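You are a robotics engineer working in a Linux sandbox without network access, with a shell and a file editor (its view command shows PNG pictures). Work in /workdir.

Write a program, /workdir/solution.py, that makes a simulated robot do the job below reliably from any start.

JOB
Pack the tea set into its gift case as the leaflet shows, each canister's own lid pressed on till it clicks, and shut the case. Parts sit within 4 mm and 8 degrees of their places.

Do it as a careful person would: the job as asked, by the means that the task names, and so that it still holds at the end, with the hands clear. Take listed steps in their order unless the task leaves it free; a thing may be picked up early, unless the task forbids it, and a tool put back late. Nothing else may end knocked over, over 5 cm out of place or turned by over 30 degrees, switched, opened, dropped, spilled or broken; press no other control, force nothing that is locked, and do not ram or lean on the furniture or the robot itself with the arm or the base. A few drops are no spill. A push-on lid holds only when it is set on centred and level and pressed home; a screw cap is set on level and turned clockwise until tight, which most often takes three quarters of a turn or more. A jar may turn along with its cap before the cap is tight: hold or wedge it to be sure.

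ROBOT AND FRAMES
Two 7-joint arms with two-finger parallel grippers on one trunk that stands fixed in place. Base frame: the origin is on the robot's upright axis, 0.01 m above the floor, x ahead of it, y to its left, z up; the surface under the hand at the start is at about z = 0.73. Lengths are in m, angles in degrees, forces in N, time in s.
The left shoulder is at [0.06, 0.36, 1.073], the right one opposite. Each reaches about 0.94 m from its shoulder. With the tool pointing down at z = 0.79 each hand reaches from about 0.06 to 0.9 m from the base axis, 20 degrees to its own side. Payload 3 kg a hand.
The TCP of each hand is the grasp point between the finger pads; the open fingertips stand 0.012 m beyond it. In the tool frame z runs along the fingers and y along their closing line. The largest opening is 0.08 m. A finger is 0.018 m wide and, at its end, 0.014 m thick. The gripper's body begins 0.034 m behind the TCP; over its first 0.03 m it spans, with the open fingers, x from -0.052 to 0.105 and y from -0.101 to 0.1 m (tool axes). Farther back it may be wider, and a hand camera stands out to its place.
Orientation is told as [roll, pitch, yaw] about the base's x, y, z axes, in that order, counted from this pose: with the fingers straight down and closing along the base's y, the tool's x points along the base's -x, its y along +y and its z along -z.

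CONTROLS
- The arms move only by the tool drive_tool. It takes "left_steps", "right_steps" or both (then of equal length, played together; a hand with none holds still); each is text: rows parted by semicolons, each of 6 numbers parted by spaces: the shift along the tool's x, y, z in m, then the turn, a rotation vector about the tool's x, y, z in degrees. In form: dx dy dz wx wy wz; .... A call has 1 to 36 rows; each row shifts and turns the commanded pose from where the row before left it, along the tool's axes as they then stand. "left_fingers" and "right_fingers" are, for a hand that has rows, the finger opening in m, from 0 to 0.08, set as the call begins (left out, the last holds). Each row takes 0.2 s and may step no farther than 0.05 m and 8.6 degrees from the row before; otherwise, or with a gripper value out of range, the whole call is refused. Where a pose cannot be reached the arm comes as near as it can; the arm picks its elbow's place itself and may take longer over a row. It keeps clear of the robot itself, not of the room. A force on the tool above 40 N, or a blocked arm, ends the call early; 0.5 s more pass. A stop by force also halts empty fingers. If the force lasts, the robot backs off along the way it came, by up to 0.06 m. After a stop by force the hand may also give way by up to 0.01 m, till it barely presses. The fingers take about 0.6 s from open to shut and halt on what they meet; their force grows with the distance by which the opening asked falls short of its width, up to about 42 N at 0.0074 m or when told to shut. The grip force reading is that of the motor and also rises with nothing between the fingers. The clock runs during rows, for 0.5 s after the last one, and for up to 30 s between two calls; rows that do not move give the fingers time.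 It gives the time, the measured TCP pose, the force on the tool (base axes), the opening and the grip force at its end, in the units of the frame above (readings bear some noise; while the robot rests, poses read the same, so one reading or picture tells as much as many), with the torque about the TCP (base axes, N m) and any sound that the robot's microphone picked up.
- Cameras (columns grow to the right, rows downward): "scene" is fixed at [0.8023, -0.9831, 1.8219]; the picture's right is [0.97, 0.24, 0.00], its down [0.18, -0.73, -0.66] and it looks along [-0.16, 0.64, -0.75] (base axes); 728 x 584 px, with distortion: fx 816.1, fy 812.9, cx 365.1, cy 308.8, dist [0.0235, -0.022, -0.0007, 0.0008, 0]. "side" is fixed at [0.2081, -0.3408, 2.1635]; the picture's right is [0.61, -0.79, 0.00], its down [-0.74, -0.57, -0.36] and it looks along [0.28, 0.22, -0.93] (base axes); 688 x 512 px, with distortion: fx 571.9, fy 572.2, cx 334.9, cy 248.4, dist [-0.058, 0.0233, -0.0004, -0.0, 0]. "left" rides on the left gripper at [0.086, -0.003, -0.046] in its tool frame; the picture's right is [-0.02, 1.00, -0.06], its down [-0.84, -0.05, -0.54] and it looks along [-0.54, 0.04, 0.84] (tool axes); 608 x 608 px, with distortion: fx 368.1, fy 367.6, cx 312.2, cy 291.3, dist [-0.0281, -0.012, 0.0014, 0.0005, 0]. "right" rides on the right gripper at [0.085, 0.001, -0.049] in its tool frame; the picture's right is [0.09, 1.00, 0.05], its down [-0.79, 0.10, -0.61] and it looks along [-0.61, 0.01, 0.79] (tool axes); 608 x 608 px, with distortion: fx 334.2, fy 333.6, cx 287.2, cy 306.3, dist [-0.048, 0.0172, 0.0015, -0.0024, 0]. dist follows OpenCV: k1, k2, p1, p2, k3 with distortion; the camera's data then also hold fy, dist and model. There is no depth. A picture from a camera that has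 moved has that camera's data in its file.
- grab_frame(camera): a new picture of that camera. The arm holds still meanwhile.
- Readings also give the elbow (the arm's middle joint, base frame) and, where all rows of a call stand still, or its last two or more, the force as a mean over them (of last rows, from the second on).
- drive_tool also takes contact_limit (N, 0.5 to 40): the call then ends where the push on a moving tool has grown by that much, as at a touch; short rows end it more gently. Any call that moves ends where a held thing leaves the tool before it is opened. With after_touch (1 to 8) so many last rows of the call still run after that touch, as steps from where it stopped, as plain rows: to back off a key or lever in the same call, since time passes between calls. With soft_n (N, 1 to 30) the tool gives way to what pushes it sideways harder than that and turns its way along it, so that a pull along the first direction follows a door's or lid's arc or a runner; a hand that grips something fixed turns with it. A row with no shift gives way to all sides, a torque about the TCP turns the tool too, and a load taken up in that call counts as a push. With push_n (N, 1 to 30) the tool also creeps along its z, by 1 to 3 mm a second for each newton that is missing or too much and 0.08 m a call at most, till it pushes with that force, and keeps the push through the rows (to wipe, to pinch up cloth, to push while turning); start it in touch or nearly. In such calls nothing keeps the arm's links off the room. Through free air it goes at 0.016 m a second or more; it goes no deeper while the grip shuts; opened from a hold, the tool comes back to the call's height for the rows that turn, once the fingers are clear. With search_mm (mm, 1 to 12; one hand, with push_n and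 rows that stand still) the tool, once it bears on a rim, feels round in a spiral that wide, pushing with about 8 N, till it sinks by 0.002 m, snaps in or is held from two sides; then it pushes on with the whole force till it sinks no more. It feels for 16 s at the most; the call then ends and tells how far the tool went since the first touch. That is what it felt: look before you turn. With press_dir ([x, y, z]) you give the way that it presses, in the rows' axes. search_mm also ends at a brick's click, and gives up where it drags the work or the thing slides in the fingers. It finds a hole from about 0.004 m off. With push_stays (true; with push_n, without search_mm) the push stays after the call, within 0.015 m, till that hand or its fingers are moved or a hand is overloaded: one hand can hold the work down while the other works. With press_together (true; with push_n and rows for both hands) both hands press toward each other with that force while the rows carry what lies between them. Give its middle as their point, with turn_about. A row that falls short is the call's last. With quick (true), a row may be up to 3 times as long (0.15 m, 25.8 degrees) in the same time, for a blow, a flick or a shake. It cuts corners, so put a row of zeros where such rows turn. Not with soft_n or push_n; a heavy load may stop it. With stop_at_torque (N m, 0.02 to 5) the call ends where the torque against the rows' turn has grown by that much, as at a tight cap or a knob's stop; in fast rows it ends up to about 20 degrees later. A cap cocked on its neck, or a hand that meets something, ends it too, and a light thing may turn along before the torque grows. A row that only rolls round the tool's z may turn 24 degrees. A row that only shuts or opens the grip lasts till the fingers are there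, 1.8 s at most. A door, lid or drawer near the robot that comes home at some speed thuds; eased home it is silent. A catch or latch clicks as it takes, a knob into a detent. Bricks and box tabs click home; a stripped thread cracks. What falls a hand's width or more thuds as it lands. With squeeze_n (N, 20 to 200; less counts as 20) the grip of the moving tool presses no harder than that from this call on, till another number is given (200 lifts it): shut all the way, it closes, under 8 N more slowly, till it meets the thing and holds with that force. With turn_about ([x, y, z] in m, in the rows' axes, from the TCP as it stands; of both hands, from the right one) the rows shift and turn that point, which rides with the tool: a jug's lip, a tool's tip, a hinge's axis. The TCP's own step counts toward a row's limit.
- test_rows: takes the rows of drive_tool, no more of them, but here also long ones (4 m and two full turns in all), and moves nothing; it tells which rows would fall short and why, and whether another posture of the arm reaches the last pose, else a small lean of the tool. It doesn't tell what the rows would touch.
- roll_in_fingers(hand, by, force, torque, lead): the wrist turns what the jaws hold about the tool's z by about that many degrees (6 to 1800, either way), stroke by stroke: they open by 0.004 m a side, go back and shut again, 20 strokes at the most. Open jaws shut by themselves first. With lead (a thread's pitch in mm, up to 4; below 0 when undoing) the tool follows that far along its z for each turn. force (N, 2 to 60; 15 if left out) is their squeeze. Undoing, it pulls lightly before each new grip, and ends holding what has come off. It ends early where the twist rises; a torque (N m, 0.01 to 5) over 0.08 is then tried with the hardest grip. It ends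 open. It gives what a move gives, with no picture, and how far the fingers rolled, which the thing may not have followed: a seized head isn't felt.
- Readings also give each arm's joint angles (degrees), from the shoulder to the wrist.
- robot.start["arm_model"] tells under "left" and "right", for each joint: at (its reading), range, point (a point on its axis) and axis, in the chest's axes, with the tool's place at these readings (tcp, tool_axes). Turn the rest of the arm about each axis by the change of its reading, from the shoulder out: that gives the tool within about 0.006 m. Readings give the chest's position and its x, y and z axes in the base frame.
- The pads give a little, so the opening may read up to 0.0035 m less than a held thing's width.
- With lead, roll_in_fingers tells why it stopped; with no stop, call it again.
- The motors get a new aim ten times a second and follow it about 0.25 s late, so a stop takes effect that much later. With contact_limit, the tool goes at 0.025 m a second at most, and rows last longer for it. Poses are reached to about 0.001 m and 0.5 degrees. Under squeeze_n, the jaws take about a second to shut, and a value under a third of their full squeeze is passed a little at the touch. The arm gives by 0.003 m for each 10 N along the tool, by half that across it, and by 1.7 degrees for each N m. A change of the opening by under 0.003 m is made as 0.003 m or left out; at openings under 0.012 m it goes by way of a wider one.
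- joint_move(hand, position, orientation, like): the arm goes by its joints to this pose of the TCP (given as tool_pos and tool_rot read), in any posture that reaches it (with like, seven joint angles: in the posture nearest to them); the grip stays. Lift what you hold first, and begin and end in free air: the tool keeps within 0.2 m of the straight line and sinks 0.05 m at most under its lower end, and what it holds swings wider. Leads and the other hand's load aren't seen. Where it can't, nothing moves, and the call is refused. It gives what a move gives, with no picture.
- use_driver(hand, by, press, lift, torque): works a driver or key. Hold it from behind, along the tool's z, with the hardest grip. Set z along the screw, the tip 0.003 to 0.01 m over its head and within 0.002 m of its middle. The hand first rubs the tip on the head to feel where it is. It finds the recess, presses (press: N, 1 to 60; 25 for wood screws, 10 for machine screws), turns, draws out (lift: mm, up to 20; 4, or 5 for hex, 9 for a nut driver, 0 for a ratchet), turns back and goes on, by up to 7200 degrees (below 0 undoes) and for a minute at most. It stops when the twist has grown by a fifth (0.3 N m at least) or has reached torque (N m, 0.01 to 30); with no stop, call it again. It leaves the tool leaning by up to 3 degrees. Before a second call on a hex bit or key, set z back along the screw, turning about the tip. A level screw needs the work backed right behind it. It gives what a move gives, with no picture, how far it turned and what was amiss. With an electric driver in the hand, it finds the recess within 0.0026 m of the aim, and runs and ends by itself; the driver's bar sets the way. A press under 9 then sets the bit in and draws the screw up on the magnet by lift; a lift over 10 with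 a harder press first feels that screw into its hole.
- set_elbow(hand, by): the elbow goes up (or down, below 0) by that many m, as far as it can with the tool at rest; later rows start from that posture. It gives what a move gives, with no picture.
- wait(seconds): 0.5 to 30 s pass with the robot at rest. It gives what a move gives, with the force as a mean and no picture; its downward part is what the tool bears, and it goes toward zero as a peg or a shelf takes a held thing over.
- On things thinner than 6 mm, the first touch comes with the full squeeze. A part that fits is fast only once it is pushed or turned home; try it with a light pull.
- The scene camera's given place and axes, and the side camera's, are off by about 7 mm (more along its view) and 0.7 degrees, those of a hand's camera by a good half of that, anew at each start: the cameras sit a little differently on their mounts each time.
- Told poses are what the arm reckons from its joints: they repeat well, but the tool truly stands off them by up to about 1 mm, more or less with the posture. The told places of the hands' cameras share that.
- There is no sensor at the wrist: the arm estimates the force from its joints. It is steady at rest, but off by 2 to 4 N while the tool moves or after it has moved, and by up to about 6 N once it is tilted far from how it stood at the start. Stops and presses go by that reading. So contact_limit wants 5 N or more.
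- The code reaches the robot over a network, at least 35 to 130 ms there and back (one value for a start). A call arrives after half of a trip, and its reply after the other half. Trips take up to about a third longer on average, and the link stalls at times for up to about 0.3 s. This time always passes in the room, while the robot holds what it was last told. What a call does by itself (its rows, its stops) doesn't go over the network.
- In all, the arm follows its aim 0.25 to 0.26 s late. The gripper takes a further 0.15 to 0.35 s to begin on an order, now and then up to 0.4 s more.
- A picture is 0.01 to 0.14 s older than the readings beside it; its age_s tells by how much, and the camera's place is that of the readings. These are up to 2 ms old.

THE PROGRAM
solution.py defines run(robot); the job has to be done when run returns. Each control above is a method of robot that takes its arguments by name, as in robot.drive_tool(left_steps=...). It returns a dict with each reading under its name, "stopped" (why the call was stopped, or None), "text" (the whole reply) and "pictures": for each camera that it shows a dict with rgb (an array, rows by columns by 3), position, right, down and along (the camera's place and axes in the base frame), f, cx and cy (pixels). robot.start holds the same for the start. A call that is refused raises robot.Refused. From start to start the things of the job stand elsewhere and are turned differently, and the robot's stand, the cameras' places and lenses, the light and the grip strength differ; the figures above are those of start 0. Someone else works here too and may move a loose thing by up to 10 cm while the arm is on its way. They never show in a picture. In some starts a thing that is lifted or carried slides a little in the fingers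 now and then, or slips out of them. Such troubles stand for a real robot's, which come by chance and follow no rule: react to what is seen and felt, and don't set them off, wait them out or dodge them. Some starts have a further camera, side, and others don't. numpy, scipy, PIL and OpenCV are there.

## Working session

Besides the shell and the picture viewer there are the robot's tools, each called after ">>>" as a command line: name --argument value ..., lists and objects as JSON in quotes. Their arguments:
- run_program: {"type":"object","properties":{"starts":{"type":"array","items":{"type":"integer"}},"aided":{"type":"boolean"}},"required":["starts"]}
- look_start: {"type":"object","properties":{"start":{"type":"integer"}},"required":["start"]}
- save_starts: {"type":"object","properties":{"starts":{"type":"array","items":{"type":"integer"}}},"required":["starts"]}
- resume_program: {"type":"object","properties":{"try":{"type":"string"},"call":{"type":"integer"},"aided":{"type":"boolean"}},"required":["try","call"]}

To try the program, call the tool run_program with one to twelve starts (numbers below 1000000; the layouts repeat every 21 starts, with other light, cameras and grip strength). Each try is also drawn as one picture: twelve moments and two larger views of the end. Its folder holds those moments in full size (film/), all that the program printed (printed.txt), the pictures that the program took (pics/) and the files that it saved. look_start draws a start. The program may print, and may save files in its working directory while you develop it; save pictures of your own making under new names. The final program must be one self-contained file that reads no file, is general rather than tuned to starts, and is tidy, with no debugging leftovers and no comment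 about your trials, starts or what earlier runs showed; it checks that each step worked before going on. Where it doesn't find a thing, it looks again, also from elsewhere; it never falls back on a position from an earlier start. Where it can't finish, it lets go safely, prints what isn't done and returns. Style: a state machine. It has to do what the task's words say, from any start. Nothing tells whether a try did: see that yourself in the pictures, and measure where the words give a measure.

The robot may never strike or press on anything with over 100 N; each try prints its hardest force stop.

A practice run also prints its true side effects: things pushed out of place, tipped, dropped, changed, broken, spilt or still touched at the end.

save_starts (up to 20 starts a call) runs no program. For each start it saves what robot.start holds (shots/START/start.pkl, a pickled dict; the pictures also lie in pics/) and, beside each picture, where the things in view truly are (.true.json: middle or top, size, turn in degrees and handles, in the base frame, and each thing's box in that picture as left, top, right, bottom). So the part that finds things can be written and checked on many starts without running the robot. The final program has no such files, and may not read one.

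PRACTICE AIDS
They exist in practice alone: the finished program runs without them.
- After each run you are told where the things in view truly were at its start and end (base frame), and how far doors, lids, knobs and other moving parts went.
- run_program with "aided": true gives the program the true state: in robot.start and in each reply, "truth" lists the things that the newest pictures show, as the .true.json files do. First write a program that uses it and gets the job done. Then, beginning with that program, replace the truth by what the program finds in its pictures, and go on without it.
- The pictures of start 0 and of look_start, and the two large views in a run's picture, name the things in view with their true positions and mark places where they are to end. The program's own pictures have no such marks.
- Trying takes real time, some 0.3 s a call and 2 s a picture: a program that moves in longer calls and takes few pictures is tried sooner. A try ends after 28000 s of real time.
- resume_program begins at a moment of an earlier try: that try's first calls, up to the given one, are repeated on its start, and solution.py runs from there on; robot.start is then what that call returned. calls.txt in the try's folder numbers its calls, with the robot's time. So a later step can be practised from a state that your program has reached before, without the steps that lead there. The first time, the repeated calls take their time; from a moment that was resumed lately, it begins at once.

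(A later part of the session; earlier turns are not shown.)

```bash
cd /workdir && cat src/00_head* src/10_view* src/20_case* src/30_parts*
```

```text
"""Pack the tea set into its gift case and shut the case.

The hand cameras are calibrated on the wells of the case.  Every part is found
by fitting its outline to the pictures: on the table, in the fingers and in its
seat.  Moves are checked against a sphere model of the arm.  A state machine
(class Packer) takes the steps in the order of the leaflet.

Lengths are in metres and angles in degrees; tables of shapes are in mm at the
set's nominal size.
"""
import copy
import itertools

import cv2
import numpy as np
from scipy import ndimage
from scipy.optimize import least_squares, linear_sum_assignment
from scipy.spatial.distance import cdist
from scipy.spatial.transform import Rotation

MM = 1e-3
UP = np.array([0.0, 0.0, 1.0])
TOOL_DOWN = np.diag([-1.0, 1.0, -1.0])
TABLE_GUESS = 0.74


# ---------------------------------------------------------------- geometry

def unit(v):
    v = np.asarray(v, float)
    return v / np.maximum(np.linalg.norm(v, axis=-1, keepdims=True), 1e-12)


def length(v):
    return np.sqrt(np.einsum("...i,...i", v, v))


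def wrap(angle):
    return (angle + 180.0) % 360.0 - 180.0


def turn(axis, angle):
    """Rotation matrix about 'x', 'y' or 'z'."""
    return Rotation.from_euler(axis, angle, degrees=True).as_matrix()


def spin(rotvec):
    """Rotation matrix of a rotation vector in radians."""
    return Rotation.from_rotvec(rotvec).as_matrix()


def rotvec(matrix):
    return Rotation.from_matrix(matrix).as_rotvec()


def pose(position=(0, 0, 0), axes=np.eye(3)):
    frame = np.eye(4)
    frame[:3, :3], frame[:3, 3] = axes, position
    return frame


def tool_pose(position, yaw=0.0, pitch=0.0, roll=0.0):
    axes = Rotation.from_euler("xyz", [roll, pitch, yaw], degrees=True).as_matrix()
    return pose(position, axes @ TOOL_DOWN)


def shifted(frame, by):
    frame = np.array(frame)
    frame[..., :3, 3] += by
    return frame


def to_world(frame, points):
    return np.asarray(points, float) @ frame[:3, :3].T + frame[:3, 3]


def carried(frames, points):
    """The points as each of many frames carries them."""
    return points @ frames[:, :3, :3].transpose(0, 2, 1) + frames[:, None, :3, 3]


def to_local(frame, points):
    return (np.asarray(points, float) - frame[:3, 3]) @ frame[:3, :3]


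def heading(direction):
    return np.degrees(np.arctan2(direction[1], direction[0]))


def gap(a, b):
    """Distance and angle between two poses."""
    return length(a[:3, 3] - b[:3, 3]), np.degrees(length(rotvec(a[:3, :3].T @ b[:3, :3])))


def between(a, b, step, angle_step):
    """Evenly spaced poses after a, up to and including b."""
    distance, angle = gap(a, b)
    count = int(max(1, np.ceil(distance / step - 1e-6), np.ceil(angle / angle_step - 1e-6)))
    swing = rotvec(a[:3, :3].T @ b[:3, :3])
    return [pose(a[:3, 3] + t * (b[:3, 3] - a[:3, 3]), a[:3, :3] @ spin(t * swing))
            for t in np.arange(1, count + 1) / count]


def circle(count):
    angle = np.arange(count) * 2 * np.pi / count
    return np.stack([np.cos(angle), np.sin(angle), np.zeros(count)], axis=1)


def corners(low, high):
    return np.array(list(itertools.product(*zip(low, high))), float)


def box_distance(points, low, high):
    """Signed distance from points to a box along the axes."""
    beyond = np.maximum(low - points, points - high)
    deepest = np.maximum(np.maximum(beyond[..., 0], beyond[..., 1]), beyond[..., -1])
    return length(np.maximum(beyond, 0)) + np.minimum(deepest, 0)


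def softened(residuals, scale):
    """Residuals whose squares sum to a Cauchy loss, so that outliers count little."""
    return np.sign(residuals) * scale * np.sqrt(np.log1p((residuals / scale) ** 2))
# ---------------------------------------------------------------- pictures

def camera_pose(picture):
    u, _, vt = np.linalg.svd(np.stack([picture["right"], picture["down"], picture["along"]], axis=1))
    return pose(picture["position"], u @ vt)


class Mount:
    """Where a camera sits on its hand: as told, and the correction found for that."""

    def __init__(self, picture, tool):
        self.told = np.linalg.inv(tool) @ camera_pose(picture)
        self.correction = np.zeros(6)
        self.table_colour = None

    def aimed(self, target, distance, yaw, pitch):
        """Tool pose that shows the target in the part of the picture free of the fingers."""
        sight = unit(self.told[:3, 2] - 0.2 * self.told[:3, 1])
        tool = tool_pose(target, yaw, pitch)
        return shifted(tool, -tool[:3, :3] @ (self.told[:3, 3] + distance * sight))


class View:
    """One picture of a hand camera with its geometry."""

    def __init__(self, picture, mount, opening):
        self.rgb = np.asarray(picture["rgb"])[..., :3].astype(np.float32)
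        self.size = np.array(self.rgb.shape[1::-1])
        self.focal = np.array([picture["f"], picture.get("fy", picture["f"])])
        self.middle = np.array([picture["cx"], picture["cy"]])
        self.lens = np.array(picture.get("dist", np.zeros(5)), float)
        self.told = camera_pose(picture)
        self.mount = mount
        self.tool = self.told @ np.linalg.inv(mount.told)
        self.adjust(mount.correction)
        self.open_area = self._outside_gripper(opening)
        self.lifted = 16 * np.sqrt(self.rgb + 12)
        self.faint = max(1.5, 2.5 * float(np.median(np.sqrt(gradient_tensor(self.lifted)[1]))))
        self._fields = {}

    def adjust(self, correction):
        self.frame = self.told @ pose(correction[:3], spin(correction[3:]))
        self.eye = self.frame[:3, 3]

    def project(self, points):
        local = to_local(self.frame, points)
        depth = np.maximum(local[..., 2], 1e-4)
        x, y = np.clip(local[..., 0] / depth, -1.5, 1.5), np.clip(local[..., 1] / depth, -1.5, 1.5)
        k1, k2, p1, p2, k3 = self.lens
        rr = np.minimum(x * x + y * y, 2.4)
        gain = 1 + rr * (k1 + rr * (k2 + rr * k3))
        bent = np.stack([x * gain + 2 * p1 * x * y + p2 * (rr + 2 * x * x),
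                         y * gain + 2 * p2 * x * y + p1 * (rr + 2 * y * y)], axis=-1)
        return bent * self.focal + self.middle

    def normals(self, points, tangents):
        """Pixels of points on a curve, and the curve's normals in the picture."""
        pixels = self.project(points)
        along = unit(self.project(points + 0.2 * MM * tangents) - pixels)
        return pixels, np.stack([-along[:, 1], along[:, 0]], axis=1)

    def blank(self, image, solid):
        """Set the image to zero where it shows the convex solid with these corners."""
        points = np.vstack([solid + t * (solid[:, None] - solid) for t in (0.3, 0.5)]).reshape(-1, 3)
        points = points[to_local(self.frame, points)[:, 2] > 0]
        if len(points):
            cv2.fillConvexPoly(image, cv2.convexHull(np.round(self.project(points)).astype(np.int32)), 0)

    def _outside_gripper(self, opening):
        area = np.ones(self.rgb.shape[:2], np.uint8)
        half = opening / 2 / MM
        solids = [corners((-20, -104, -60), (21, 104, -33))]
        for side in (1, -1):
            tip = corners((-10, half - 1, -7), (10, half + 16, 13))
            root = corners((-11, half + 11, -40), (11, half + 27, -21))
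            neck = np.vstack([corners((-10, half + 6, -7), (10, half + 16, -5)), root])
            solids += [tip * (1, side, 1), neck * (1, side, 1)]
        for solid in solids:
            self.blank(area, to_world(self.tool, solid * MM))
        margin = 7 if self.mount.correction.any() else 25
        return cv2.erode(area, np.ones((margin, margin), np.uint8))

    def shows(self, pixels):
        """Which pixels lie in the picture and clear of the hand's own gripper."""
        inside = ((pixels > 4) & (pixels < self.size - 5)).all(axis=-1)
        at = np.clip(np.round(pixels), 0, self.size - 1).astype(int)
        return inside & (self.open_area[at[..., 1], at[..., 0]] > 0)

    def edge_field(self, blur=0):
        """Direction and clearness of the edge at each pixel, as in edge_field."""
        if blur not in self._fields:
            self._fields[blur] = (cv2.GaussianBlur(self.edge_field(), (0, 0), blur) if blur
                                  else edge_field(self.lifted, self.faint))
        return self._fields[blur]

    def yellowness(self):
        return self.rgb[..., :2].mean(axis=2) - self.rgb[..., 2]


def sample(image, pixels):
    """The image's values at a list or a grid of pixels."""
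    grid = np.asarray(pixels, np.float32)
    if grid.size == 0:
        return np.zeros(grid.shape[:-1] + image.shape[2:], np.float32)
    if grid.ndim == 2:
        return sample(image, grid[None])[0]
    return cv2.remap(image, grid, None, cv2.INTER_LINEAR, borderMode=cv2.BORDER_REPLICATE)


def gradient_tensor(image):
    """The squared colour gradient at each pixel: as a vector at twice its angle, and its size."""
    smooth = cv2.GaussianBlur(image, (0, 0), 0.7)
    across, down = (cv2.Sobel(smooth, cv2.CV_32F, dx, 1 - dx, scale=1 / 8) for dx in (1, 0))
    add = np.ones((1, 3), np.float32)
    xx, yy, xy = (cv2.transform(a * b, add) for a, b in ((across, across), (down, down), (across, down)))
    return cv2.merge([xx - yy, 2 * xy]), xx + yy


def edge_field(image, faint):
    """Edge normals at twice their angle, of length near 1 on a clear edge and near 0 beside it."""
    doubled, energy = gradient_tensor(image)
    nearby = cv2.dilate(energy, np.ones((3, 3), np.uint8))
    return doubled / (0.5 * energy + 0.5 * nearby + faint ** 2)[..., None]


PROFILE_STEP = 0.25


def slopes(image, pixels, normals, reach):
    """Offsets along the normals, and the image's slope at each of them."""
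    count = int(np.ceil(reach / PROFILE_STEP))
    offsets = np.arange(-count - 6, count + 7) * PROFILE_STEP
    line = pixels[:, None] + normals[:, None] * offsets[None, :, None]
    aside = normals[:, None, ::-1] * (1, -1)
    values = sum(sample(image, line + k * aside) for k in (-1, 0, 1)) / 3
    slope = ndimage.gaussian_filter1d(values, 0.6 / PROFILE_STEP, axis=1, order=1) / PROFILE_STEP
    return offsets[6:-6], slope[:, 6:-6]


def peaks(offsets, response):
    """Offset and height of the best peak in each row; height 0 where there is none."""
    left, mid, right = response[:, :-2], response[:, 1:-1], response[:, 2:]
    is_peak = (mid >= left) & (mid > right)
    worth = np.where(is_peak, mid, 0) * np.exp(-0.5 * (offsets[1:-1] / offsets[-1]) ** 2)
    at = np.arange(len(response)), worth.argmax(axis=1)
    bend = np.minimum(left[at] - 2 * mid[at] + right[at], -1e-9)
    fine = np.clip(0.5 * (left[at] - right[at]) / bend, -1, 1)
    return offsets[1:-1][at[1]] + PROFILE_STEP * fine, np.where(is_peak[at], mid[at], 0)


def flat_grid(low, high, step, height):
    """Points of a level plane; the first index runs along x, the second along y."""
    x, y = np.meshgrid(np.arange(low[0], high[0], step), np.arange(low[1], high[1], step), indexing="ij")
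    return np.stack([x, y, np.full_like(x, height)], axis=-1)
# ---------------------------------------------------------------- the case
# Its frame lies in the middle of the insert's top face, with y toward the hinge.

WELLS = np.array([  # x, y, radius
    (-79, 64, 35.1), (37, 66, 27.9),
    (-109, -12, 22.85), (-39, -12, 22.85), (31, -12, 22.85),
    (-109, -78, 22.8), (-39, -78, 22.8), (31, -78, 22.8),
    (109, 72, 22.65), (109, 0, 22.65), (109, -72, 22.65)])
CASE_BOX = np.array([(-150, -115, -28), (150, 115, 4)], float)
HINGE = np.array([0, 115.5, 4.5])
# Boxes of the lid, from the hinge, as they lie when it is shut.
LID_BOX = np.array([(-150, -230, 0), (150, 0, 53)], float)
LID_TAB = np.array([(-27, -249, 16), (27, -230, 26)], float)
LID_BOARDS = np.array([[(-150, -230, 47), (150, 0, 53)],
                       [(-150, -230, 0), (150, -224, 53)], [(-150, -6, 0), (150, 0, 53)],
                       [(-150, -230, 0), (-144, 0, 53)], [(144, -230, 0), (150, 0, 53)], LID_TAB], float)
LID_WINDOW = np.array([[(-140, -220, 0), (140, -10, 1)], [(-133, -213, 50), (133, -17, 51)]], float)
WORK_AREA = np.array([(0.15, -0.75), (1.15, 0.95)])


class Case:
    def __init__(self, position, yaw, scale=1.0):
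        self.state = np.array([*position, np.radians(yaw), scale], float)
        self.lid_angle = None

    @property
    def frame(self):
        return pose(self.state[:3], spin(UP * self.state[3]))

    @property
    def yaw(self):
        return np.degrees(self.state[3])

    @property
    def mm(self):
        """A nominal millimetre of this set, in metres."""
        return self.state[4] * MM

    @property
    def table(self):
        return self.state[2] + CASE_BOX[0, 2] * self.mm

    def at(self, points):
        return to_world(self.frame, np.asarray(points, float) * self.mm)

    def lid_frame(self, angle=None):
        return self.frame @ pose(HINGE * self.mm, turn("x", -(self.lid_angle if angle is None else angle)))

    def base_distance(self, points):
        return box_distance(to_local(self.frame, points), *CASE_BOX * self.mm)

    def under(self, points):
        """Whether the case lies under each point."""
        return (np.abs(to_local(self.frame, points)[..., :2]) < CASE_BOX[1, :2] * self.mm).all(axis=-1)

    def distance(self, points):
        """Distance to the lid and to the walls round the insert."""
        local = to_local(self.lid_frame(), points) / self.mm
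        to_lid = box_distance(local, LID_BOARDS.min(axis=(0, 1)), LID_BOARDS.max(axis=(0, 1)))
        near = to_lid < 90
        to_lid[near] = np.min([box_distance(local[near], *board) for board in LID_BOARDS], axis=0)
        local = to_local(self.frame, points) / self.mm
        across = np.stack([box_distance(local[..., :2], *CASE_BOX[:, :2]), local[..., 2]], axis=-1)
        return np.minimum(to_lid, box_distance(across, (-5, CASE_BOX[0, 2]), (0, CASE_BOX[1, 2]))) * self.mm

    def moved(self, frame):
        other = Case(frame[:3, 3], heading(frame[:, 0]), self.state[4])
        other.lid_angle = self.lid_angle
        return other

    def _behind(self, frame, box, eye, points):
        start = to_local(frame, eye)
        run = to_local(frame, points) - start
        run = np.where(np.abs(run) < 1e-9, 1e-9, run)
        a, b = (box[0] * self.mm - start) / run, (box[1] * self.mm - start) / run
        enter, leave = np.minimum(a, b).max(axis=-1), np.maximum(a, b).min(axis=-1)
        return (enter < leave) & (enter < 1) & (leave > 0)

    def behind_lid(self, eye, points):
        if self.lid_angle is None:
            return np.zeros(points.shape[:-1], bool)
        frame = self.lid_frame()
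        mouth, pane = (self._behind(frame, box, eye, points) for box in LID_WINDOW)
        return self._behind(frame, LID_BOX + [[-2], [2]], eye, points) & ~(mouth & pane)

    def hides(self, eye, points):
        base = CASE_BOX - [(0, 0, 0), (0, 0, 3)]
        return self.behind_lid(eye, points) | self._behind(self.frame, base, eye, points)

    def well_rims(self):
        """Points on the upper edges of the wells, and the directions along them."""
< truncated lines 368-432 >
...rrection for mount in mounts])
    x = np.zeros(len(spread))

    def apply(x):
        values = centre + x * spread
        case.state = values[:5]
        for mount, correction in zip(mounts, values[6:first].reshape(-1, 6)):
            mount.correction = correction
        for view, wobble in zip(views, values[first:].reshape(-1, 6)):
            view.adjust(view.mount.correction + wobble)
        return values[5]

    def misses(x, matches):
        edge_bias = apply(x)
        return case.well_misses(views, matches) + edge_bias

    for reach in (12, 8, 4, 2, 2):
        apply(x)
        matches = [case.match_wells(view, reach, hidden) for view in views]
        x = least_squares(lambda x: np.concatenate([softened(misses(x, matches), 0.15 * reach) / 0.7, x]),
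                          x, method="lm", max_nfev=8 * len(x)).x
    agreeing = (np.abs(misses(x, matches)) < 0.7).sum()
    return agreeing / max(1, sum(match[3] for match in matches))


def refit_case(case, views, hidden):
    """The case's frame as the views show it; None if the wells are not near where they were."""
    spread = np.array([0.003, 0.003, 0.0006, 0.015, 0])
    trial = copy.copy(case)

    def misses(x):
        trial.state = case.state + x * spread
        return trial.well_misses(views, matches) + x[4]

    x = np.zeros(5)
    for reach in (12, 5, 2.5):
        matches = [trial.match_wells(view, reach, hidden) for view in views]
        expected = sum(match[3] for match in matches)
        if expected < 30:
            return case.frame
        x = least_squares(lambda x: np.concatenate([softened(misses(x), 0.25 * reach) / 1.2, x]), x, method="lm").x
        agreeing = (np.abs(misses(x)) < 1.2).sum()
    return trial.frame if agreeing > 0.4 * expected else None


def measure_lid(case, views, angles):
    """The angle at which the lid's edges match the views best."""
    ends = corners(*LID_BOX)
    lines = [(a, b) for a, b in itertools.combinations(ends, 2) if (a != b).sum() == 1 and min(a[1], b[1]) < 0]
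    local = np.vstack([np.linspace(a, b, int(length(b - a) / 8))[1:-1] for a, b in lines])
    along = np.vstack([np.tile(unit(b - a), (int(length(b - a) / 8) - 2, 1)) for a, b in lines])
    scores = []
    for angle in angles:
        frame = case.lid_frame(angle)
        points = to_world(frame, local * case.mm)
        total, count = 0.0, 30
        for view in views:
            eye = to_local(frame, view.eye) / case.mm
            facing = (((local == LID_BOX[0]) & (eye < LID_BOX[0])) | ((local == LID_BOX[1]) & (eye > LID_BOX[1])))
            pixels, normals = view.normals(points, along @ frame[:3, :3].T)
            seen = view.shows(pixels) & facing.any(axis=1)
            if seen.any():
                slope = length(slopes(view.rgb, pixels[seen], normals[seen], 1.0)[1]).mean(axis=1)
                total += (slope / (slope + 6)).sum()
                count += seen.sum()
        scores.append(total / count)
    return float(angles[int(np.argmax(scores))])
# ---------------------------------------------------------------- the parts
# A part's frame lies in the middle of its foot, with z up and the teapot's spout along x.

class Shape:
    """A turned body.

    profile: rows of radius, height and how clearly an edge shows there, from the foot up.
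    tubes: bent rods on the body, as rows of x, z and radius.
    top: the height and radii of the circles by which it is looked for.
    discs: the room that it takes, as rows of radius, lower and upper height.
    """

    def __init__(self, profile, top, discs=None, tubes=()):
        self.profile = np.array(profile, float)
        self.top = top
        self.radius, self.height = self.profile[:, :2].max(axis=0)
        self.discs = discs or [(self.radius, 0, self.height)]
        self.side = self.profile[:self.profile[:, 1].argmax() + 1]
        rods = [np.linspace(a, b, 5)[1:4] for tube in tubes for a, b in zip(tube, tube[1:])]
        self.rods = np.insert(np.reshape(rods, (-1, 3)), 1, 0, axis=1)
        self.span = max([self.radius, *(np.abs(self.rods[:, 0]) + self.rods[:, 3])])
        self.rod_ways = unit(np.repeat(self.rods[2::3, :3] - self.rods[::3, :3], 3, axis=0))

    def radius_at(self, height):
        return np.interp(height, self.side[:, 1], self.side[:, 0], left=-1, right=-1)

    def blocks(self, eye, points, margin):
        """Whether the body, grown by the margin, stands between the eye and each point."""
        rays = unit(eye - points)
        nearest = ((UP * self.height / 2 - points) * rays).sum(axis=1)
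        span = np.hypot(self.radius, self.height / 2)
        steps = np.maximum(nearest[:, None] + np.linspace(-span, span, 28), 1.5)
        way = points[:, None] + rays[:, None] * steps[..., None]
        level = np.clip(way[..., 2], 0, self.height)
        inside = (length(way[..., :2]) < self.radius_at(level) + margin) & (
            np.abs(way[..., 2] - self.height / 2) < self.height / 2 + margin)
        return inside.any(axis=1)

    def outline(self, eye):
        """The edges that show from the eye: points, directions and weights."""
        radius, height, crease = self.profile.T
        ring = circle(48)
        rise, spread = np.diff(height), np.diff(radius)
        offset = spread * (eye[2] - height[:-1]) + rise * radius[:-1]
        facing = rise[:, None] * (ring @ eye) > offset[:, None]
        points, ways, weights = [], [], []
        for k in range(1, len(radius) - 1):
            limb = facing[k - 1] != facing[k]
            weight = np.maximum(limb * (1.0 if height[k] > 4 else 0.3), crease[k] * (facing[k - 1] & facing[k]))
            points.append(ring * radius[k] + UP * height[k])
            ways.append(np.cross(UP, ring))
            weights.append(weight)
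        for k in np.flatnonzero((np.abs(offset) < rise * length(eye[:2])) & (rise > 1.5)):
            count = int(np.ceil(np.hypot(rise[k], spread[k]) * length(unit(eye)[:2]) / 3))
            t = (np.arange(count)[:, None] + 0.5) / count
            for side in (1, -1):
                angle = np.arctan2(eye[1], eye[0]) + side * np.arccos(offset[k] / (rise[k] * length(eye[:2])))
                out = np.array([np.cos(angle), np.sin(angle), 0])
                run = out * spread[k] + UP * rise[k]
                points.append(out * radius[k] + UP * height[k] + t * run)
                ways.append(np.tile(unit(run), (count, 1)))
                weights.append(np.ones(count))
        for side in (1, -1):
            centres = self.rods[:, :3]
            points.append(centres + side * self.rods[:, 3:] * unit(np.cross(self.rod_ways, eye - centres)))
            ways.append(self.rod_ways)
            weights.append(0.7 * (length(np.cross(self.rod_ways, unit(eye - centres))) > 0.5))
        points, ways, weights = np.vstack(points), np.vstack(ways), np.concatenate(weights)
        keep = weights > 0
        keep[keep] = ~self.blocks(eye, points[keep], -0.4)
        return points[keep], ways[keep], weights[keep]


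SHAPES = {
    "teapot": Shape([(0, 0, 0), (24, 0, 0), (29, 5, 0), (32, 11, 0), (33.3, 18, 0), (33.2, 26, 0), (30.5, 32, 0),
                     (27, 38, 0), (22, 43, 0), (22, 47, 0.6), (19.2, 47, 1), (0, 47, 0)], (47, (19.2, 22)),
                    discs=[(33.3, 0, 31), (28, 31, 39), (23, 39, 47)],
                    tubes=[[(-33, 33.5, 3.4), (-44, 36, 3.4), (-52.5, 32.7, 3.4), (-55.2, 24, 3.4),
                            (-52.7, 15.7, 3.4), (-46, 12.5, 3.4), (-35, 12.5, 3.4)],
                           [(36, 22, 6.5), (43.3, 25.5, 6), (47.9, 34.5, 4.8), (52.5, 43.5, 3.6)]]),
    "clay lid": Shape([(0, 0, 0), (17.5, 0, 0), (17.5, 6, 0), (23, 6, 0), (23, 9.5, 1), (6, 12, 0), (6.7, 22.5, 0),
                       (4.8, 24.6, 0), (0, 24.6, 0)], (9.5, (23,)), discs=[(23, 0, 11), (7, 11, 24.6)]),
    "beaker": Shape([(0, 0, 0), (25.5, 0, 0), (26.3, 43, 0), (26.6, 54, 1), (23.5, 54, 1), (0, 54, 0)],
                    (54, (23.5, 26.6))),
    "strainer": Shape([(0, 0, 0), (17, 0, 0), (22.5, 18, 0), (27.8, 18, 0), (28, 27, 1), (20.2, 27, 1), (0, 27, 0)],
                      (27, (20.2, 28))),
    "cup": Shape([(0, 0, 0), (16.8, 0, 0), (20.4, 6, 0), (23.5, 38, 0), (23.9, 40, 1), (0, 40, 0)], (40, (23.7,))),
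    "canister": Shape([(0, 0, 0), (21.6, 0, 0), (21.8, 47.5, 0.4), (18.6, 47.5, 0), (18.4, 56.5, 0),
                       (17.4, 58, 0.5), (0, 58, 0)], (57.5, (17.9,))),
    "lid": Shape([(0, 0, 0), (21.7, 0, 0), (21.8, 14.5, 0), (21.3, 15.5, 0.6), (0, 16, 0)], (15.5, (21.5,))),
}


class Part:
    def __init__(self, kind, frame, mm):
        self.kind, self.shape, self.frame, self.mm = kind, SHAPES[kind], frame, mm
        self.colour = None
        self.packed = False

    def __str__(self):
        return f"{self.colour} {self.kind}" if self.colour else self.kind

    @property
    def foot(self):
        return self.frame[:3, 3]

    @property
    def tilt(self):
        return np.degrees(np.arccos(np.clip(self.frame[2, 2], -1, 1)))

    def at(self, points):
        return to_world(self.frame, np.asarray(points, float) * self.mm)

    def local(self, points):
        return to_local(self.frame, points) / self.mm

    def moved(self, frame):
        other = Part(self.kind, frame, self.mm)
        other.colour = self.colour
        return other

    def distance(self, points, body=True):
        """Roughly the signed distance from the points to the part, or only to the rods on its body."""
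        local = self.local(points)
        flat = np.stack([length(local[..., :2]), local[..., 2]], axis=-1)
        distances = [box_distance(flat, (-radius, low), (radius, high)) + (0 if body else np.inf)
                     for radius, low, high in self.shape.discs]
        distances += [length(local - rod[:3]) - rod[3] - 2 for rod in self.shape.rods[1::3]]
        return np.min(distances, axis=0) * self.mm

    def solids(self, margin):
        """Corners of convex solids that cover the part."""
        for radius, low, high in self.shape.discs:
            yield self.at(np.vstack([circle(12) * (radius + margin) + UP * z for z in (low - margin, high + margin)]))
        for side in (1, -1):
            rods = self.shape.rods[side * self.shape.rods[:, 0] > 0, :3]
            if len(rods):
                yield self.at(corners(rods.min(axis=0) - 6 - margin, rods.max(axis=0) + 6 + margin))

    def colour_spots(self, eye):
        """Points at which the eye sees the part's own colour."""
        ring = circle(24)
        if self.kind == "canister":
            near_side = ring[ring @ unit(self.local(eye) * (1, 1, 0)) > 0.5] * self.shape.radius
            points = np.vstack([near_side + UP * z for z in (20, 32, 42)])
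            return self.at(points[:len(points) * (length(unit(self.local(eye))[:2]) > 0.3)])
        return self.at(np.vstack([ring * radius for radius in (5, 11)]) + UP * self.shape.height)

    def hides(self, eye, points):
        eye, points = self.local(eye), self.local(points)
        rays = unit(eye - points)
        near = length(np.cross(UP * self.shape.height / 2 - points, rays)) < 65
        hidden = np.zeros(len(points), bool)
        if near.any():
            hidden[near] = self.shape.blocks(eye, points[near], 1.0)
            to_rods = self.shape.rods[:, :3] - points[near, None]
            hidden[near] |= ((length(np.cross(to_rods, rays[near, None])) < self.shape.rods[:, 3] + 2)
                             & ((to_rods * rays[near, None]).sum(axis=2) > 0)).any(axis=1)
        return hidden

    def edges(self, view, hidden):
        """The part's outline as far as the view shows it, and the share of the whole that this is."""
        points, ways, weights = self.shape.outline(self.local(view.eye))
        points, ways = self.at(points), ways @ self.frame[:3, :3].T
        seen = view.shows(view.project(points))
        if seen.any():
            seen[seen] = ~hidden(view.eye, points[seen])
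        return points[seen], ways[seen], weights[seen], weights[seen].sum() / weights.sum()


def outline_scores(part, views, hidden, shifts=np.zeros((1, 3)), blur=0.0):
    """How well the part's outline, moved by each shift, lies on edges of the views (at most 1)."""
    total, count = np.zeros(len(shifts)), 8.0
    for view in views:
        points, ways, weights, share = part.edges(view, hidden)
        if share > 0.15:
            nx, ny = view.normals(points, ways)[1].T
            field = sample(view.edge_field(blur), view.project(points + shifts[:, None]))
            total += (field[..., 0] * (nx * nx - ny * ny) + field[..., 1] * 2 * nx * ny) @ weights
            count += weights.sum()
    return total / count


def slide_to_outline(part, views, hidden, axes, reach, step):
    """Move the part along two axes to where its outline matches best."""
    steps = np.arange(-reach, reach + step / 2, step)
    shifts = np.array([a * axes[0] + b * axes[1] for a in steps for b in steps])
    pixels = max(step * view.focal[0] / length(view.eye - part.foot) for view in views)
    part.frame = shifted(part.frame, shifts[outline_scores(part, views, hidden, shifts, round(pixels / 2)).argmax()])


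def fit_outline(part, views, hidden, freedom, axes=np.eye(3), reaches=(4, 2.5, 1.5)):
    """Fit the part's pose to the edges of the views; returns the share of its outline that agrees.

    freedom: the expected errors along (m) and about (degrees) the axes; 0 holds one fixed.
    """
    start, middle = part.frame, part.at(UP * part.shape.height * 0.7)
    spread = np.concatenate([freedom[:3], np.radians(freedom[3:])])

    def frame_of(x):
        motion = pose(middle + axes @ (x * spread)[:3], spin(axes @ (x * spread)[3:]))
        return motion @ shifted(start, -middle)

    def misses(x):
        frame = frame_of(x)
        return np.concatenate([((view.project(to_world(frame, local)) - pixels) * normals).sum(axis=1)
                               for view, local, pixels, normals in matches])

    x = np.zeros(6)
    for reach in reaches:
        matches, trust, expected = [], [], 8.0
        for view in views:
            points, ways, weights, share = part.edges(view, hidden)
            if share > 0.15:
                pixels, normals = view.normals(points, ways)
                offsets, slope = slopes(view.lifted, pixels, normals, reach)
                offset, strength = peaks(offsets, length(slope))
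                matches.append((view, to_local(part.frame, points), pixels + normals * offset[:, None], normals))
                trust.append(weights * strength ** 2 / (strength ** 2 + view.faint ** 2))
                expected += weights.sum()
        if not matches:
            return 0.0
        trust = np.concatenate(trust)
        x = least_squares(lambda x: np.concatenate([np.sqrt(trust) * softened(misses(x), 0.4 * reach) / 1.5, x]),
                          x, method="lm", max_nfev=60).x
        part.frame = frame_of(x)
    return trust @ (np.abs(misses(x)) < 1.2) / expected


def nothing_hides(_, points):
    return np.zeros(len(points), bool)
```

```bash
cd /workdir && sed -n 88,160p src/20_case.py; cat src/40_search.py
```

```text
        return self.behind_lid(eye, points) | self._behind(self.frame, base, eye, points)

    def well_rims(self):
        """Points on the upper edges of the wells, and the directions along them."""
        ring = circle(36)
        local = np.pad(WELLS[:, None, :2], ((0, 0), (0, 0), (0, 1))) + ring * WELLS[:, 2, None, None]
        along = np.tile(np.cross(UP, ring), (len(WELLS), 1)) @ self.frame[:3, :3].T
        return self.at(local.reshape(-1, 3)), along

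    def match_wells(self, view, reach, hidden=None):
        """The well edges that a view shows: which rim points, at which pixels, with which normals."""
        points, along = self.well_rims()
        pixels, normals = view.normals(points, along)
        expected = view.shows(pixels) & ~self.behind_lid(view.eye, points)
        if hidden is not None:
            expected &= ~hidden(view.eye, points)
        offset, strength = peaks(*slopes(view.yellowness(), pixels, normals, reach))
        found = expected & (strength > 3)
        return found, (pixels + normals * offset[:, None])[found], normals[found], int(expected.sum())

    def well_misses(self, views, matches):
        """By how many pixels the wells' edges miss their matches."""
        points = self.well_rims()[0]
        return np.concatenate([((view.project(points[found]) - pixels) * normals).sum(axis=1)
                               for view, (found, pixels, normals, _) in zip(views, matches)])


def insert_pattern(yaw, scale, step):
    """What the insert looks like from above: +1 on the foam, -1 in the wells and around it."""
    reach = 0.225
    local = flat_grid((-reach, -reach), (reach + step / 2,) * 2, step, 0.0) @ turn("z", yaw) / (scale * MM)
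    outside = np.maximum(np.abs(local[..., 0]) - 145, np.abs(local[..., 1]) - 110)
    in_well = (length(local[..., None, :2] - WELLS[:, :2]) < WELLS[:, 2]).any(axis=-1)
    foam, border = (outside < 0) & ~in_well, (outside >= 0) & (outside < 15)
    return (foam / foam.sum() - 0.7 * in_well / in_well.sum() - 0.3 * border / border.sum()).astype(np.float32)


def find_case(views, height, scales=(0.96, 1.02, 1.08)):
    """The rough place of the case, from the pattern of its yellow insert; None if it isn't seen."""
    step = 0.005
    grid = flat_grid(WORK_AREA[0] - 0.1, WORK_AREA[1] + 0.1, step, height)
    total, count = np.zeros(grid.shape[:2], np.float32), np.zeros(grid.shape[:2], np.float32)
    for view in views:
        pixels = view.project(grid)
        red, green, blue = np.moveaxis(sample(view.rgb, pixels), -1, 0)
        yellow = np.clip((np.minimum(red, green) - blue) / (green + 25) * 5 - 0.7, 0, 1) * (red > 0.9 * green)
        weight = view.shows(pixels) / length(grid - view.eye) ** 4
        total += yellow * weight
        count += weight
    picture = total / np.maximum(count, 1e-6)
    best, found = 0.15, None
    for yaw, scale in itertools.product(range(-180, 180, 3), scales):
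        pattern = insert_pattern(yaw, scale, step)
        _, score, _, (col, row) = cv2.minMaxLoc(cv2.matchTemplate(picture, pattern, cv2.TM_CCORR))
        if score > best:
            best, found = score, Case(grid[row + len(pattern) // 2, col + len(pattern) // 2], yaw, scale)
    return found


def calibrate(case, views, hidden=None):
    """Fit the case and the camera mounts to the views; returns the share of well edges that agree."""
    mounts = list(dict.fromkeys(view.mount for view in views))
    first = 6 + 6 * len(mounts)
    spread = np.concatenate([[0.05, 0.05, 0.02, 1.0, 0.1, 1.0],
                             np.tile([0.003] * 3 + [0.006] * 3, len(mounts)),
                             np.tile([0.0004] * 3 + [0.0008] * 3, len(views))])
    centre = np.zeros(len(spread))
    centre[:5] = case.state
    centre[6:first] = np.concatenate([mount.correction for mount in mounts])
    x = np.zeros(len(spread))

    def apply(x):
        values = centre + x * spread
# ---------------------------------------------------------------- finding things

# Typical tints (see tint) of the parts, and of the floors of their wells.
PART_TINTS = {
    "cup": {"green": (-0.02, -0.54), "white": (0.27, -0.4)},
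    "canister": {"blue": (-0.19, 0.24), "black": (0.0, 0.0), "red": (0.75, -0.2)},
    "lid": {"blue": (-0.26, 0.1), "black": (0.27, -0.32), "red": (1.35, -0.3)},
}
FLOOR_TINTS = {
    "cup": {"green": (0.07, -0.49), "white": (0.31, -0.35)},
    "canister": {"blue": (0.0, 0.08), "black": (0.3, -0.3), "red": (1.2, -0.37)},
}
# Radius and height of a ring on which the colour of the clay shows.
CLAY_RINGS = {"teapot": (27, 38), "clay lid": (16, 11)}


class Sight:
    """A level piece of plane as one view shows it: an image with rows along x and columns along y."""

    def __init__(self, view, grid, case):
        coarse = cv2.resize(grid, None, fx=0.25, fy=0.25, interpolation=cv2.INTER_LINEAR)
        rays = view.eye - coarse
        sharpness = np.minimum(1, 0.2 * rays[..., 2] ** 2 / length(rays) ** 4) ** 0.5
        layers = np.dstack([view.project(coarse), sharpness * ~case.hides(view.eye, coarse)]).astype(np.float32)
        layers = cv2.resize(np.pad(layers, ((0, 1), (0, 1), (0, 0)), "edge"), None, fx=4, fy=4)
        layers = layers[:grid.shape[0], :grid.shape[1]]
        self.pixels = np.ascontiguousarray(layers[..., :2])
        self.weight = layers[..., 2] * view.shows(self.pixels)


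def chroma(rgb):
    """Red and blue against green, as logarithms."""
    return np.log((rgb[..., ::2] + 6) / (rgb[..., 1:2] + 6))


def learn_table_colour(case, views):
    """Note for each camera what the table round the case looks like."""
    around = (case.at(circle(60)[:, None] * np.array([[200], [230], [260]]) + UP * CASE_BOX[0, 2])).reshape(-1, 3)
    for mount in dict.fromkeys(view.mount for view in views):
        colours = []
        for view in views:
            pixels = view.project(around)
            if view.mount is mount:
                colours.append(sample(view.rgb, pixels[view.shows(pixels) & ~case.hides(view.eye, around)]))
        colours = chroma(np.vstack(colours))
        blueness = colours[:, 1] - colours[:, 0]
        mount.table_colour = np.median(colours[blueness >= np.percentile(blueness, 40)], axis=0)


def tint(spots, views, hidden):
    """The colour, against that of the table, at the points that spots(eye) gives; None if unseen."""
    colours = []
    for view in views:
        points = spots(view.eye)
        pixels = view.project(points)
        seen = view.shows(pixels) & ~hidden(view.eye, points)
        colours.append(chroma(sample(view.rgb, pixels[seen])) - view.mount.table_colour)
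    colours = np.vstack(colours)
    return np.median(colours, axis=0) if len(colours) else None


def name_colours(tints, names, typical):
    """Share the colour names out among the tints, each name once."""
    cost = [[0.5 if found is None else length(found - typical[name]) ** 2 for name in names] for found in tints]
    return [names[k] for k in linear_sum_assignment(np.reshape(cost, (len(tints), len(names))))[1]]


def find_circles(views, case, area, height, radii, count):
    """The places in a level plane where the views best agree on circles of these radii."""
    step = 0.002
    grid = flat_grid(*area, step, height)
    edges, weights = np.zeros(grid.shape[:2] + (2,), np.float32), np.zeros(grid.shape[:2], np.float32)
    for view in views:
        sight = Sight(view, grid, case)
        edges += edge_field(sample(view.lifted, sight.pixels), view.faint) * sight.weight[..., None]
        weights += sight.weight
    x, y, _ = np.moveaxis(flat_grid((-18, -18), (19, 19), 1.0, 0.0) * step, -1, 0)
    ring = sum(np.exp(-((np.hypot(x, y) - radius) / step) ** 2) for radius in radii)
    ring, angle = ring / ring.sum(), 2 * np.arctan2(x, y)
    score = (cv2.filter2D(edges[..., 0], -1, ring * np.cos(angle))
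             + cv2.filter2D(edges[..., 1], -1, ring * np.sin(angle))) / (cv2.filter2D(weights, -1, ring) + 0.5)
    best = (score == ndimage.maximum_filter(score, 15)) & (score > 0.08)
    return grid[best][np.argsort(-score[best])[:count]]


def best_views(part, views, hidden, count=6):
    """The views that show the part largest and most completely."""
    points = part.at(circle(8) * part.shape.radius + UP * part.shape.top[0])
    worth = [(view.shows(view.project(points)) & ~hidden(view.eye, points)).mean() ** 2
             / length(view.eye - part.foot) for view in views]
    return [views[k] for k in np.argsort(worth)[::-1][:count] if worth[k] > 0.5]


def turn_teapot(part, views, hidden):
    """Turn the teapot about its axis till its spout and handle lie where the views show them."""
    frames = [part.frame @ pose(axes=turn("z", angle)) for angle in range(0, 360, 2)]
    rods = np.array([part.moved(frame).at(part.shape.rods[:, :3]) for frame in frames])
    clay = sum(np.clip((chroma(sample(view.rgb, view.project(rods))) - view.mount.table_colour) @ (1, -1), 0.2, 0.7)
               .mean(axis=1) for view in views)
    likely = np.flatnonzero(clay == ndimage.maximum_filter1d(clay, 15, mode="wrap"))
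    trials = [part.moved(frames[k - back]) for k in likely[np.argsort(-clay[likely])[:3]] for back in (0, 90)]
    for trial in trials:
        fit_outline(trial, views, hidden, [0.001, 0.001, 0, 0, 0, 5], reaches=(2.5, 1.5))
    part.frame = max(trials, key=lambda trial: outline_scores(trial, views, hidden)[0]).frame


def standing_candidates(kind, count, views, case, area):
    """Possible parts of this kind that stand on the table, each with its score."""
    height, radii = SHAPES[kind].top
    for top in find_circles(views, case, area, case.table + height * case.mm, np.array(radii) * case.mm, count):
        part = Part(kind, pose([*top[:2], case.table]), case.mm)
        showing = best_views(part, views, case.hides)
        if not showing or case.base_distance(part.foot) < 0.015:
            continue
        if kind in CLAY_RINGS:
            radius, z = CLAY_RINGS[kind]
            colour = tint(lambda eye: part.at(circle(24) * radius + UP * z), showing, case.hides)
            if colour is None or colour[0] < 0.3:
                continue
        fit_outline(part, showing, case.hides, [0.002, 0.002, 0.0005, 0, 0, 0], reaches=(2.5, 1.5))
        if kind == "teapot":
            turn_teapot(part, showing, case.hides)
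        yield outline_scores(part, showing, case.hides)[0], part


def find_standing(kinds, views, case, known=(), area=WORK_AREA):
    """Parts of the listed kinds that stand on the table, apart from those known."""
    wanted = list(kinds)
    candidates = [candidate for kind in dict.fromkeys(wanted)
                  for candidate in standing_candidates(kind, wanted.count(kind) + len(known) + 8, views, case, area)]
    found = []
    for score, part in sorted(candidates, key=lambda candidate: -candidate[0]):
        apart = all(length((part.foot - other.foot)[:2]) > 0.8 * (part.shape.radius + other.shape.radius) * case.mm
                    for other in [*known, *found])
        if score > 0.36 and apart and part.kind in wanted:
            wanted.remove(part.kind)
            found.append(part)
            part.score = score
    return found


class Room:
    """The table top, and whatever stands on it or beside it that is not part of the set."""

    LOW, HIGH, STEP = np.array([0.1, -0.9]), np.array([1.3, 1.1]), 0.005
    LEVELS = np.arange(0, 0.37, 0.02)

    def __init__(self, views, case, parts):
        self.table = case.table
        grid = flat_grid(self.LOW, self.HIGH, self.STEP, self.table)
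        labels = [table_labels(view, case, parts) for view in views]
        votes = np.array([self._votes(view, label, grid) for view, label in zip(views, labels)])
        self._fit_edges(grid, votes.sum(axis=0) > 0)
        covered = ~(votes > 0).any(axis=0) & (self.inset(grid) > 0.01)
        solid = ndimage.binary_erosion(covered & (votes < 0).any(axis=0), iterations=2)
        solid = ndimage.binary_dilation(solid, np.ones((3, 3)), iterations=3, mask=covered)
        large = ndimage.binary_propagation(ndimage.binary_erosion(solid, iterations=10), mask=solid)
        ceiling = np.where(large, self.LEVELS[-2], 0.06)
        inner = self.inset(grid) > 0.03
        unseen = ((votes != 0).sum(axis=0) < 2) & inner & ~large & (case.base_distance(grid) > 0.02)
        self.strays = patch_middles(grid, solid & ~large & inner)
        self.doubts = self.strays + patch_middles(grid, ndimage.binary_erosion(unseen, iterations=5))
        layers = []
        for level in self.LEVELS:
            solid = solid & (level < ceiling)
            for view, label in zip(views, labels):
                solid[solid] = self._votes(view, label, grid[solid] + UP * level) <= 0
            layers.append(solid)
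        filled = np.dstack(layers[:1] + layers[:-1])
        self.heights = filled.sum(axis=2) * 0.02
        self.field = (ndimage.distance_transform_edt(~filled, (self.STEP, self.STEP, self.LEVELS[1]))
                      - 0.8 * self.STEP).astype(np.float32)

    @staticmethod
    def _votes(view, labels, points):
        pixels = view.project(points)
        at = np.clip(np.round(pixels), 0, view.size - 1).astype(int)
        return labels[at[..., 1], at[..., 0]] * view.shows(pixels)

    def _fit_edges(self, grid, bare):
        patches, _ = ndimage.label(ndimage.binary_opening(bare, iterations=2))
        large = np.bincount(patches.ravel()) > 0.01 / self.STEP ** 2
        top = grid[large[patches] & (patches > 0)]
        yaw = (cv2.minAreaRect(top[:, :2].astype(np.float32))[2] + 45) % 90 - 45
        along = top @ turn("z", yaw)
        self.frame = pose(turn("z", yaw) @ (along.min(axis=0) + along.max(axis=0)) / 2, turn("z", yaw))
        self.half = np.ptp(along, axis=0)[:2] / 2

    def inset(self, points):
        """How far the points lie within the table's edges."""
        return (self.half - np.abs(to_local(self.frame, points)[..., :2])).min(axis=-1)

    def distance(self, points):
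        """Distance to the things on the table and to the walls along its far and left edges."""
        index = (points - (*self.LOW, self.table)) / (self.STEP, self.STEP, self.LEVELS[1])
        things = ndimage.map_coordinates(self.field, index.reshape(-1, 3).T, order=1, mode="nearest")
        above = np.maximum(0, points[..., 2] - self.table - self.LEVELS[-1])
        walls = (self.half - to_local(self.frame, points)[..., :2]).min(axis=-1)
        return np.minimum(np.hypot(things.reshape(above.shape), above), walls)


def patch_middles(grid, mask):
    """The middles of the mask's patches, the largest first."""
    patches, count = ndimage.label(mask)
    cells = [grid[patches == k + 1] for k in range(count)]
    return [patch.mean(axis=0) for patch in sorted(cells, key=len, reverse=True)]


def table_labels(view, case, parts):
    """For each pixel: 1 on bare table, 0 on the case and the known parts, -1 on anything else."""
    red, blue = np.moveaxis(chroma(cv2.GaussianBlur(view.rgb, (0, 0), 1.5)) - view.mount.table_colour, -1, 0)
    limit = max(0.18, 0.42 * np.ptp(view.mount.table_colour))
    labels = np.where((np.abs(red - blue) < limit) & (np.abs(red + blue) < 0.25), 1, -1).astype(np.int8)
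    solids = [case.at(corners(*CASE_BOX + [[-4], [4]])),
              to_world(case.lid_frame(), corners(*LID_BOX + [[-6], [6]]) * case.mm),
              to_world(case.lid_frame(), corners(*LID_TAB + [[-6], [6]]) * case.mm)]
    for solid in solids + [solid for part in parts for solid in part.solids(4)]:
        view.blank(labels, solid)
    return labels
```

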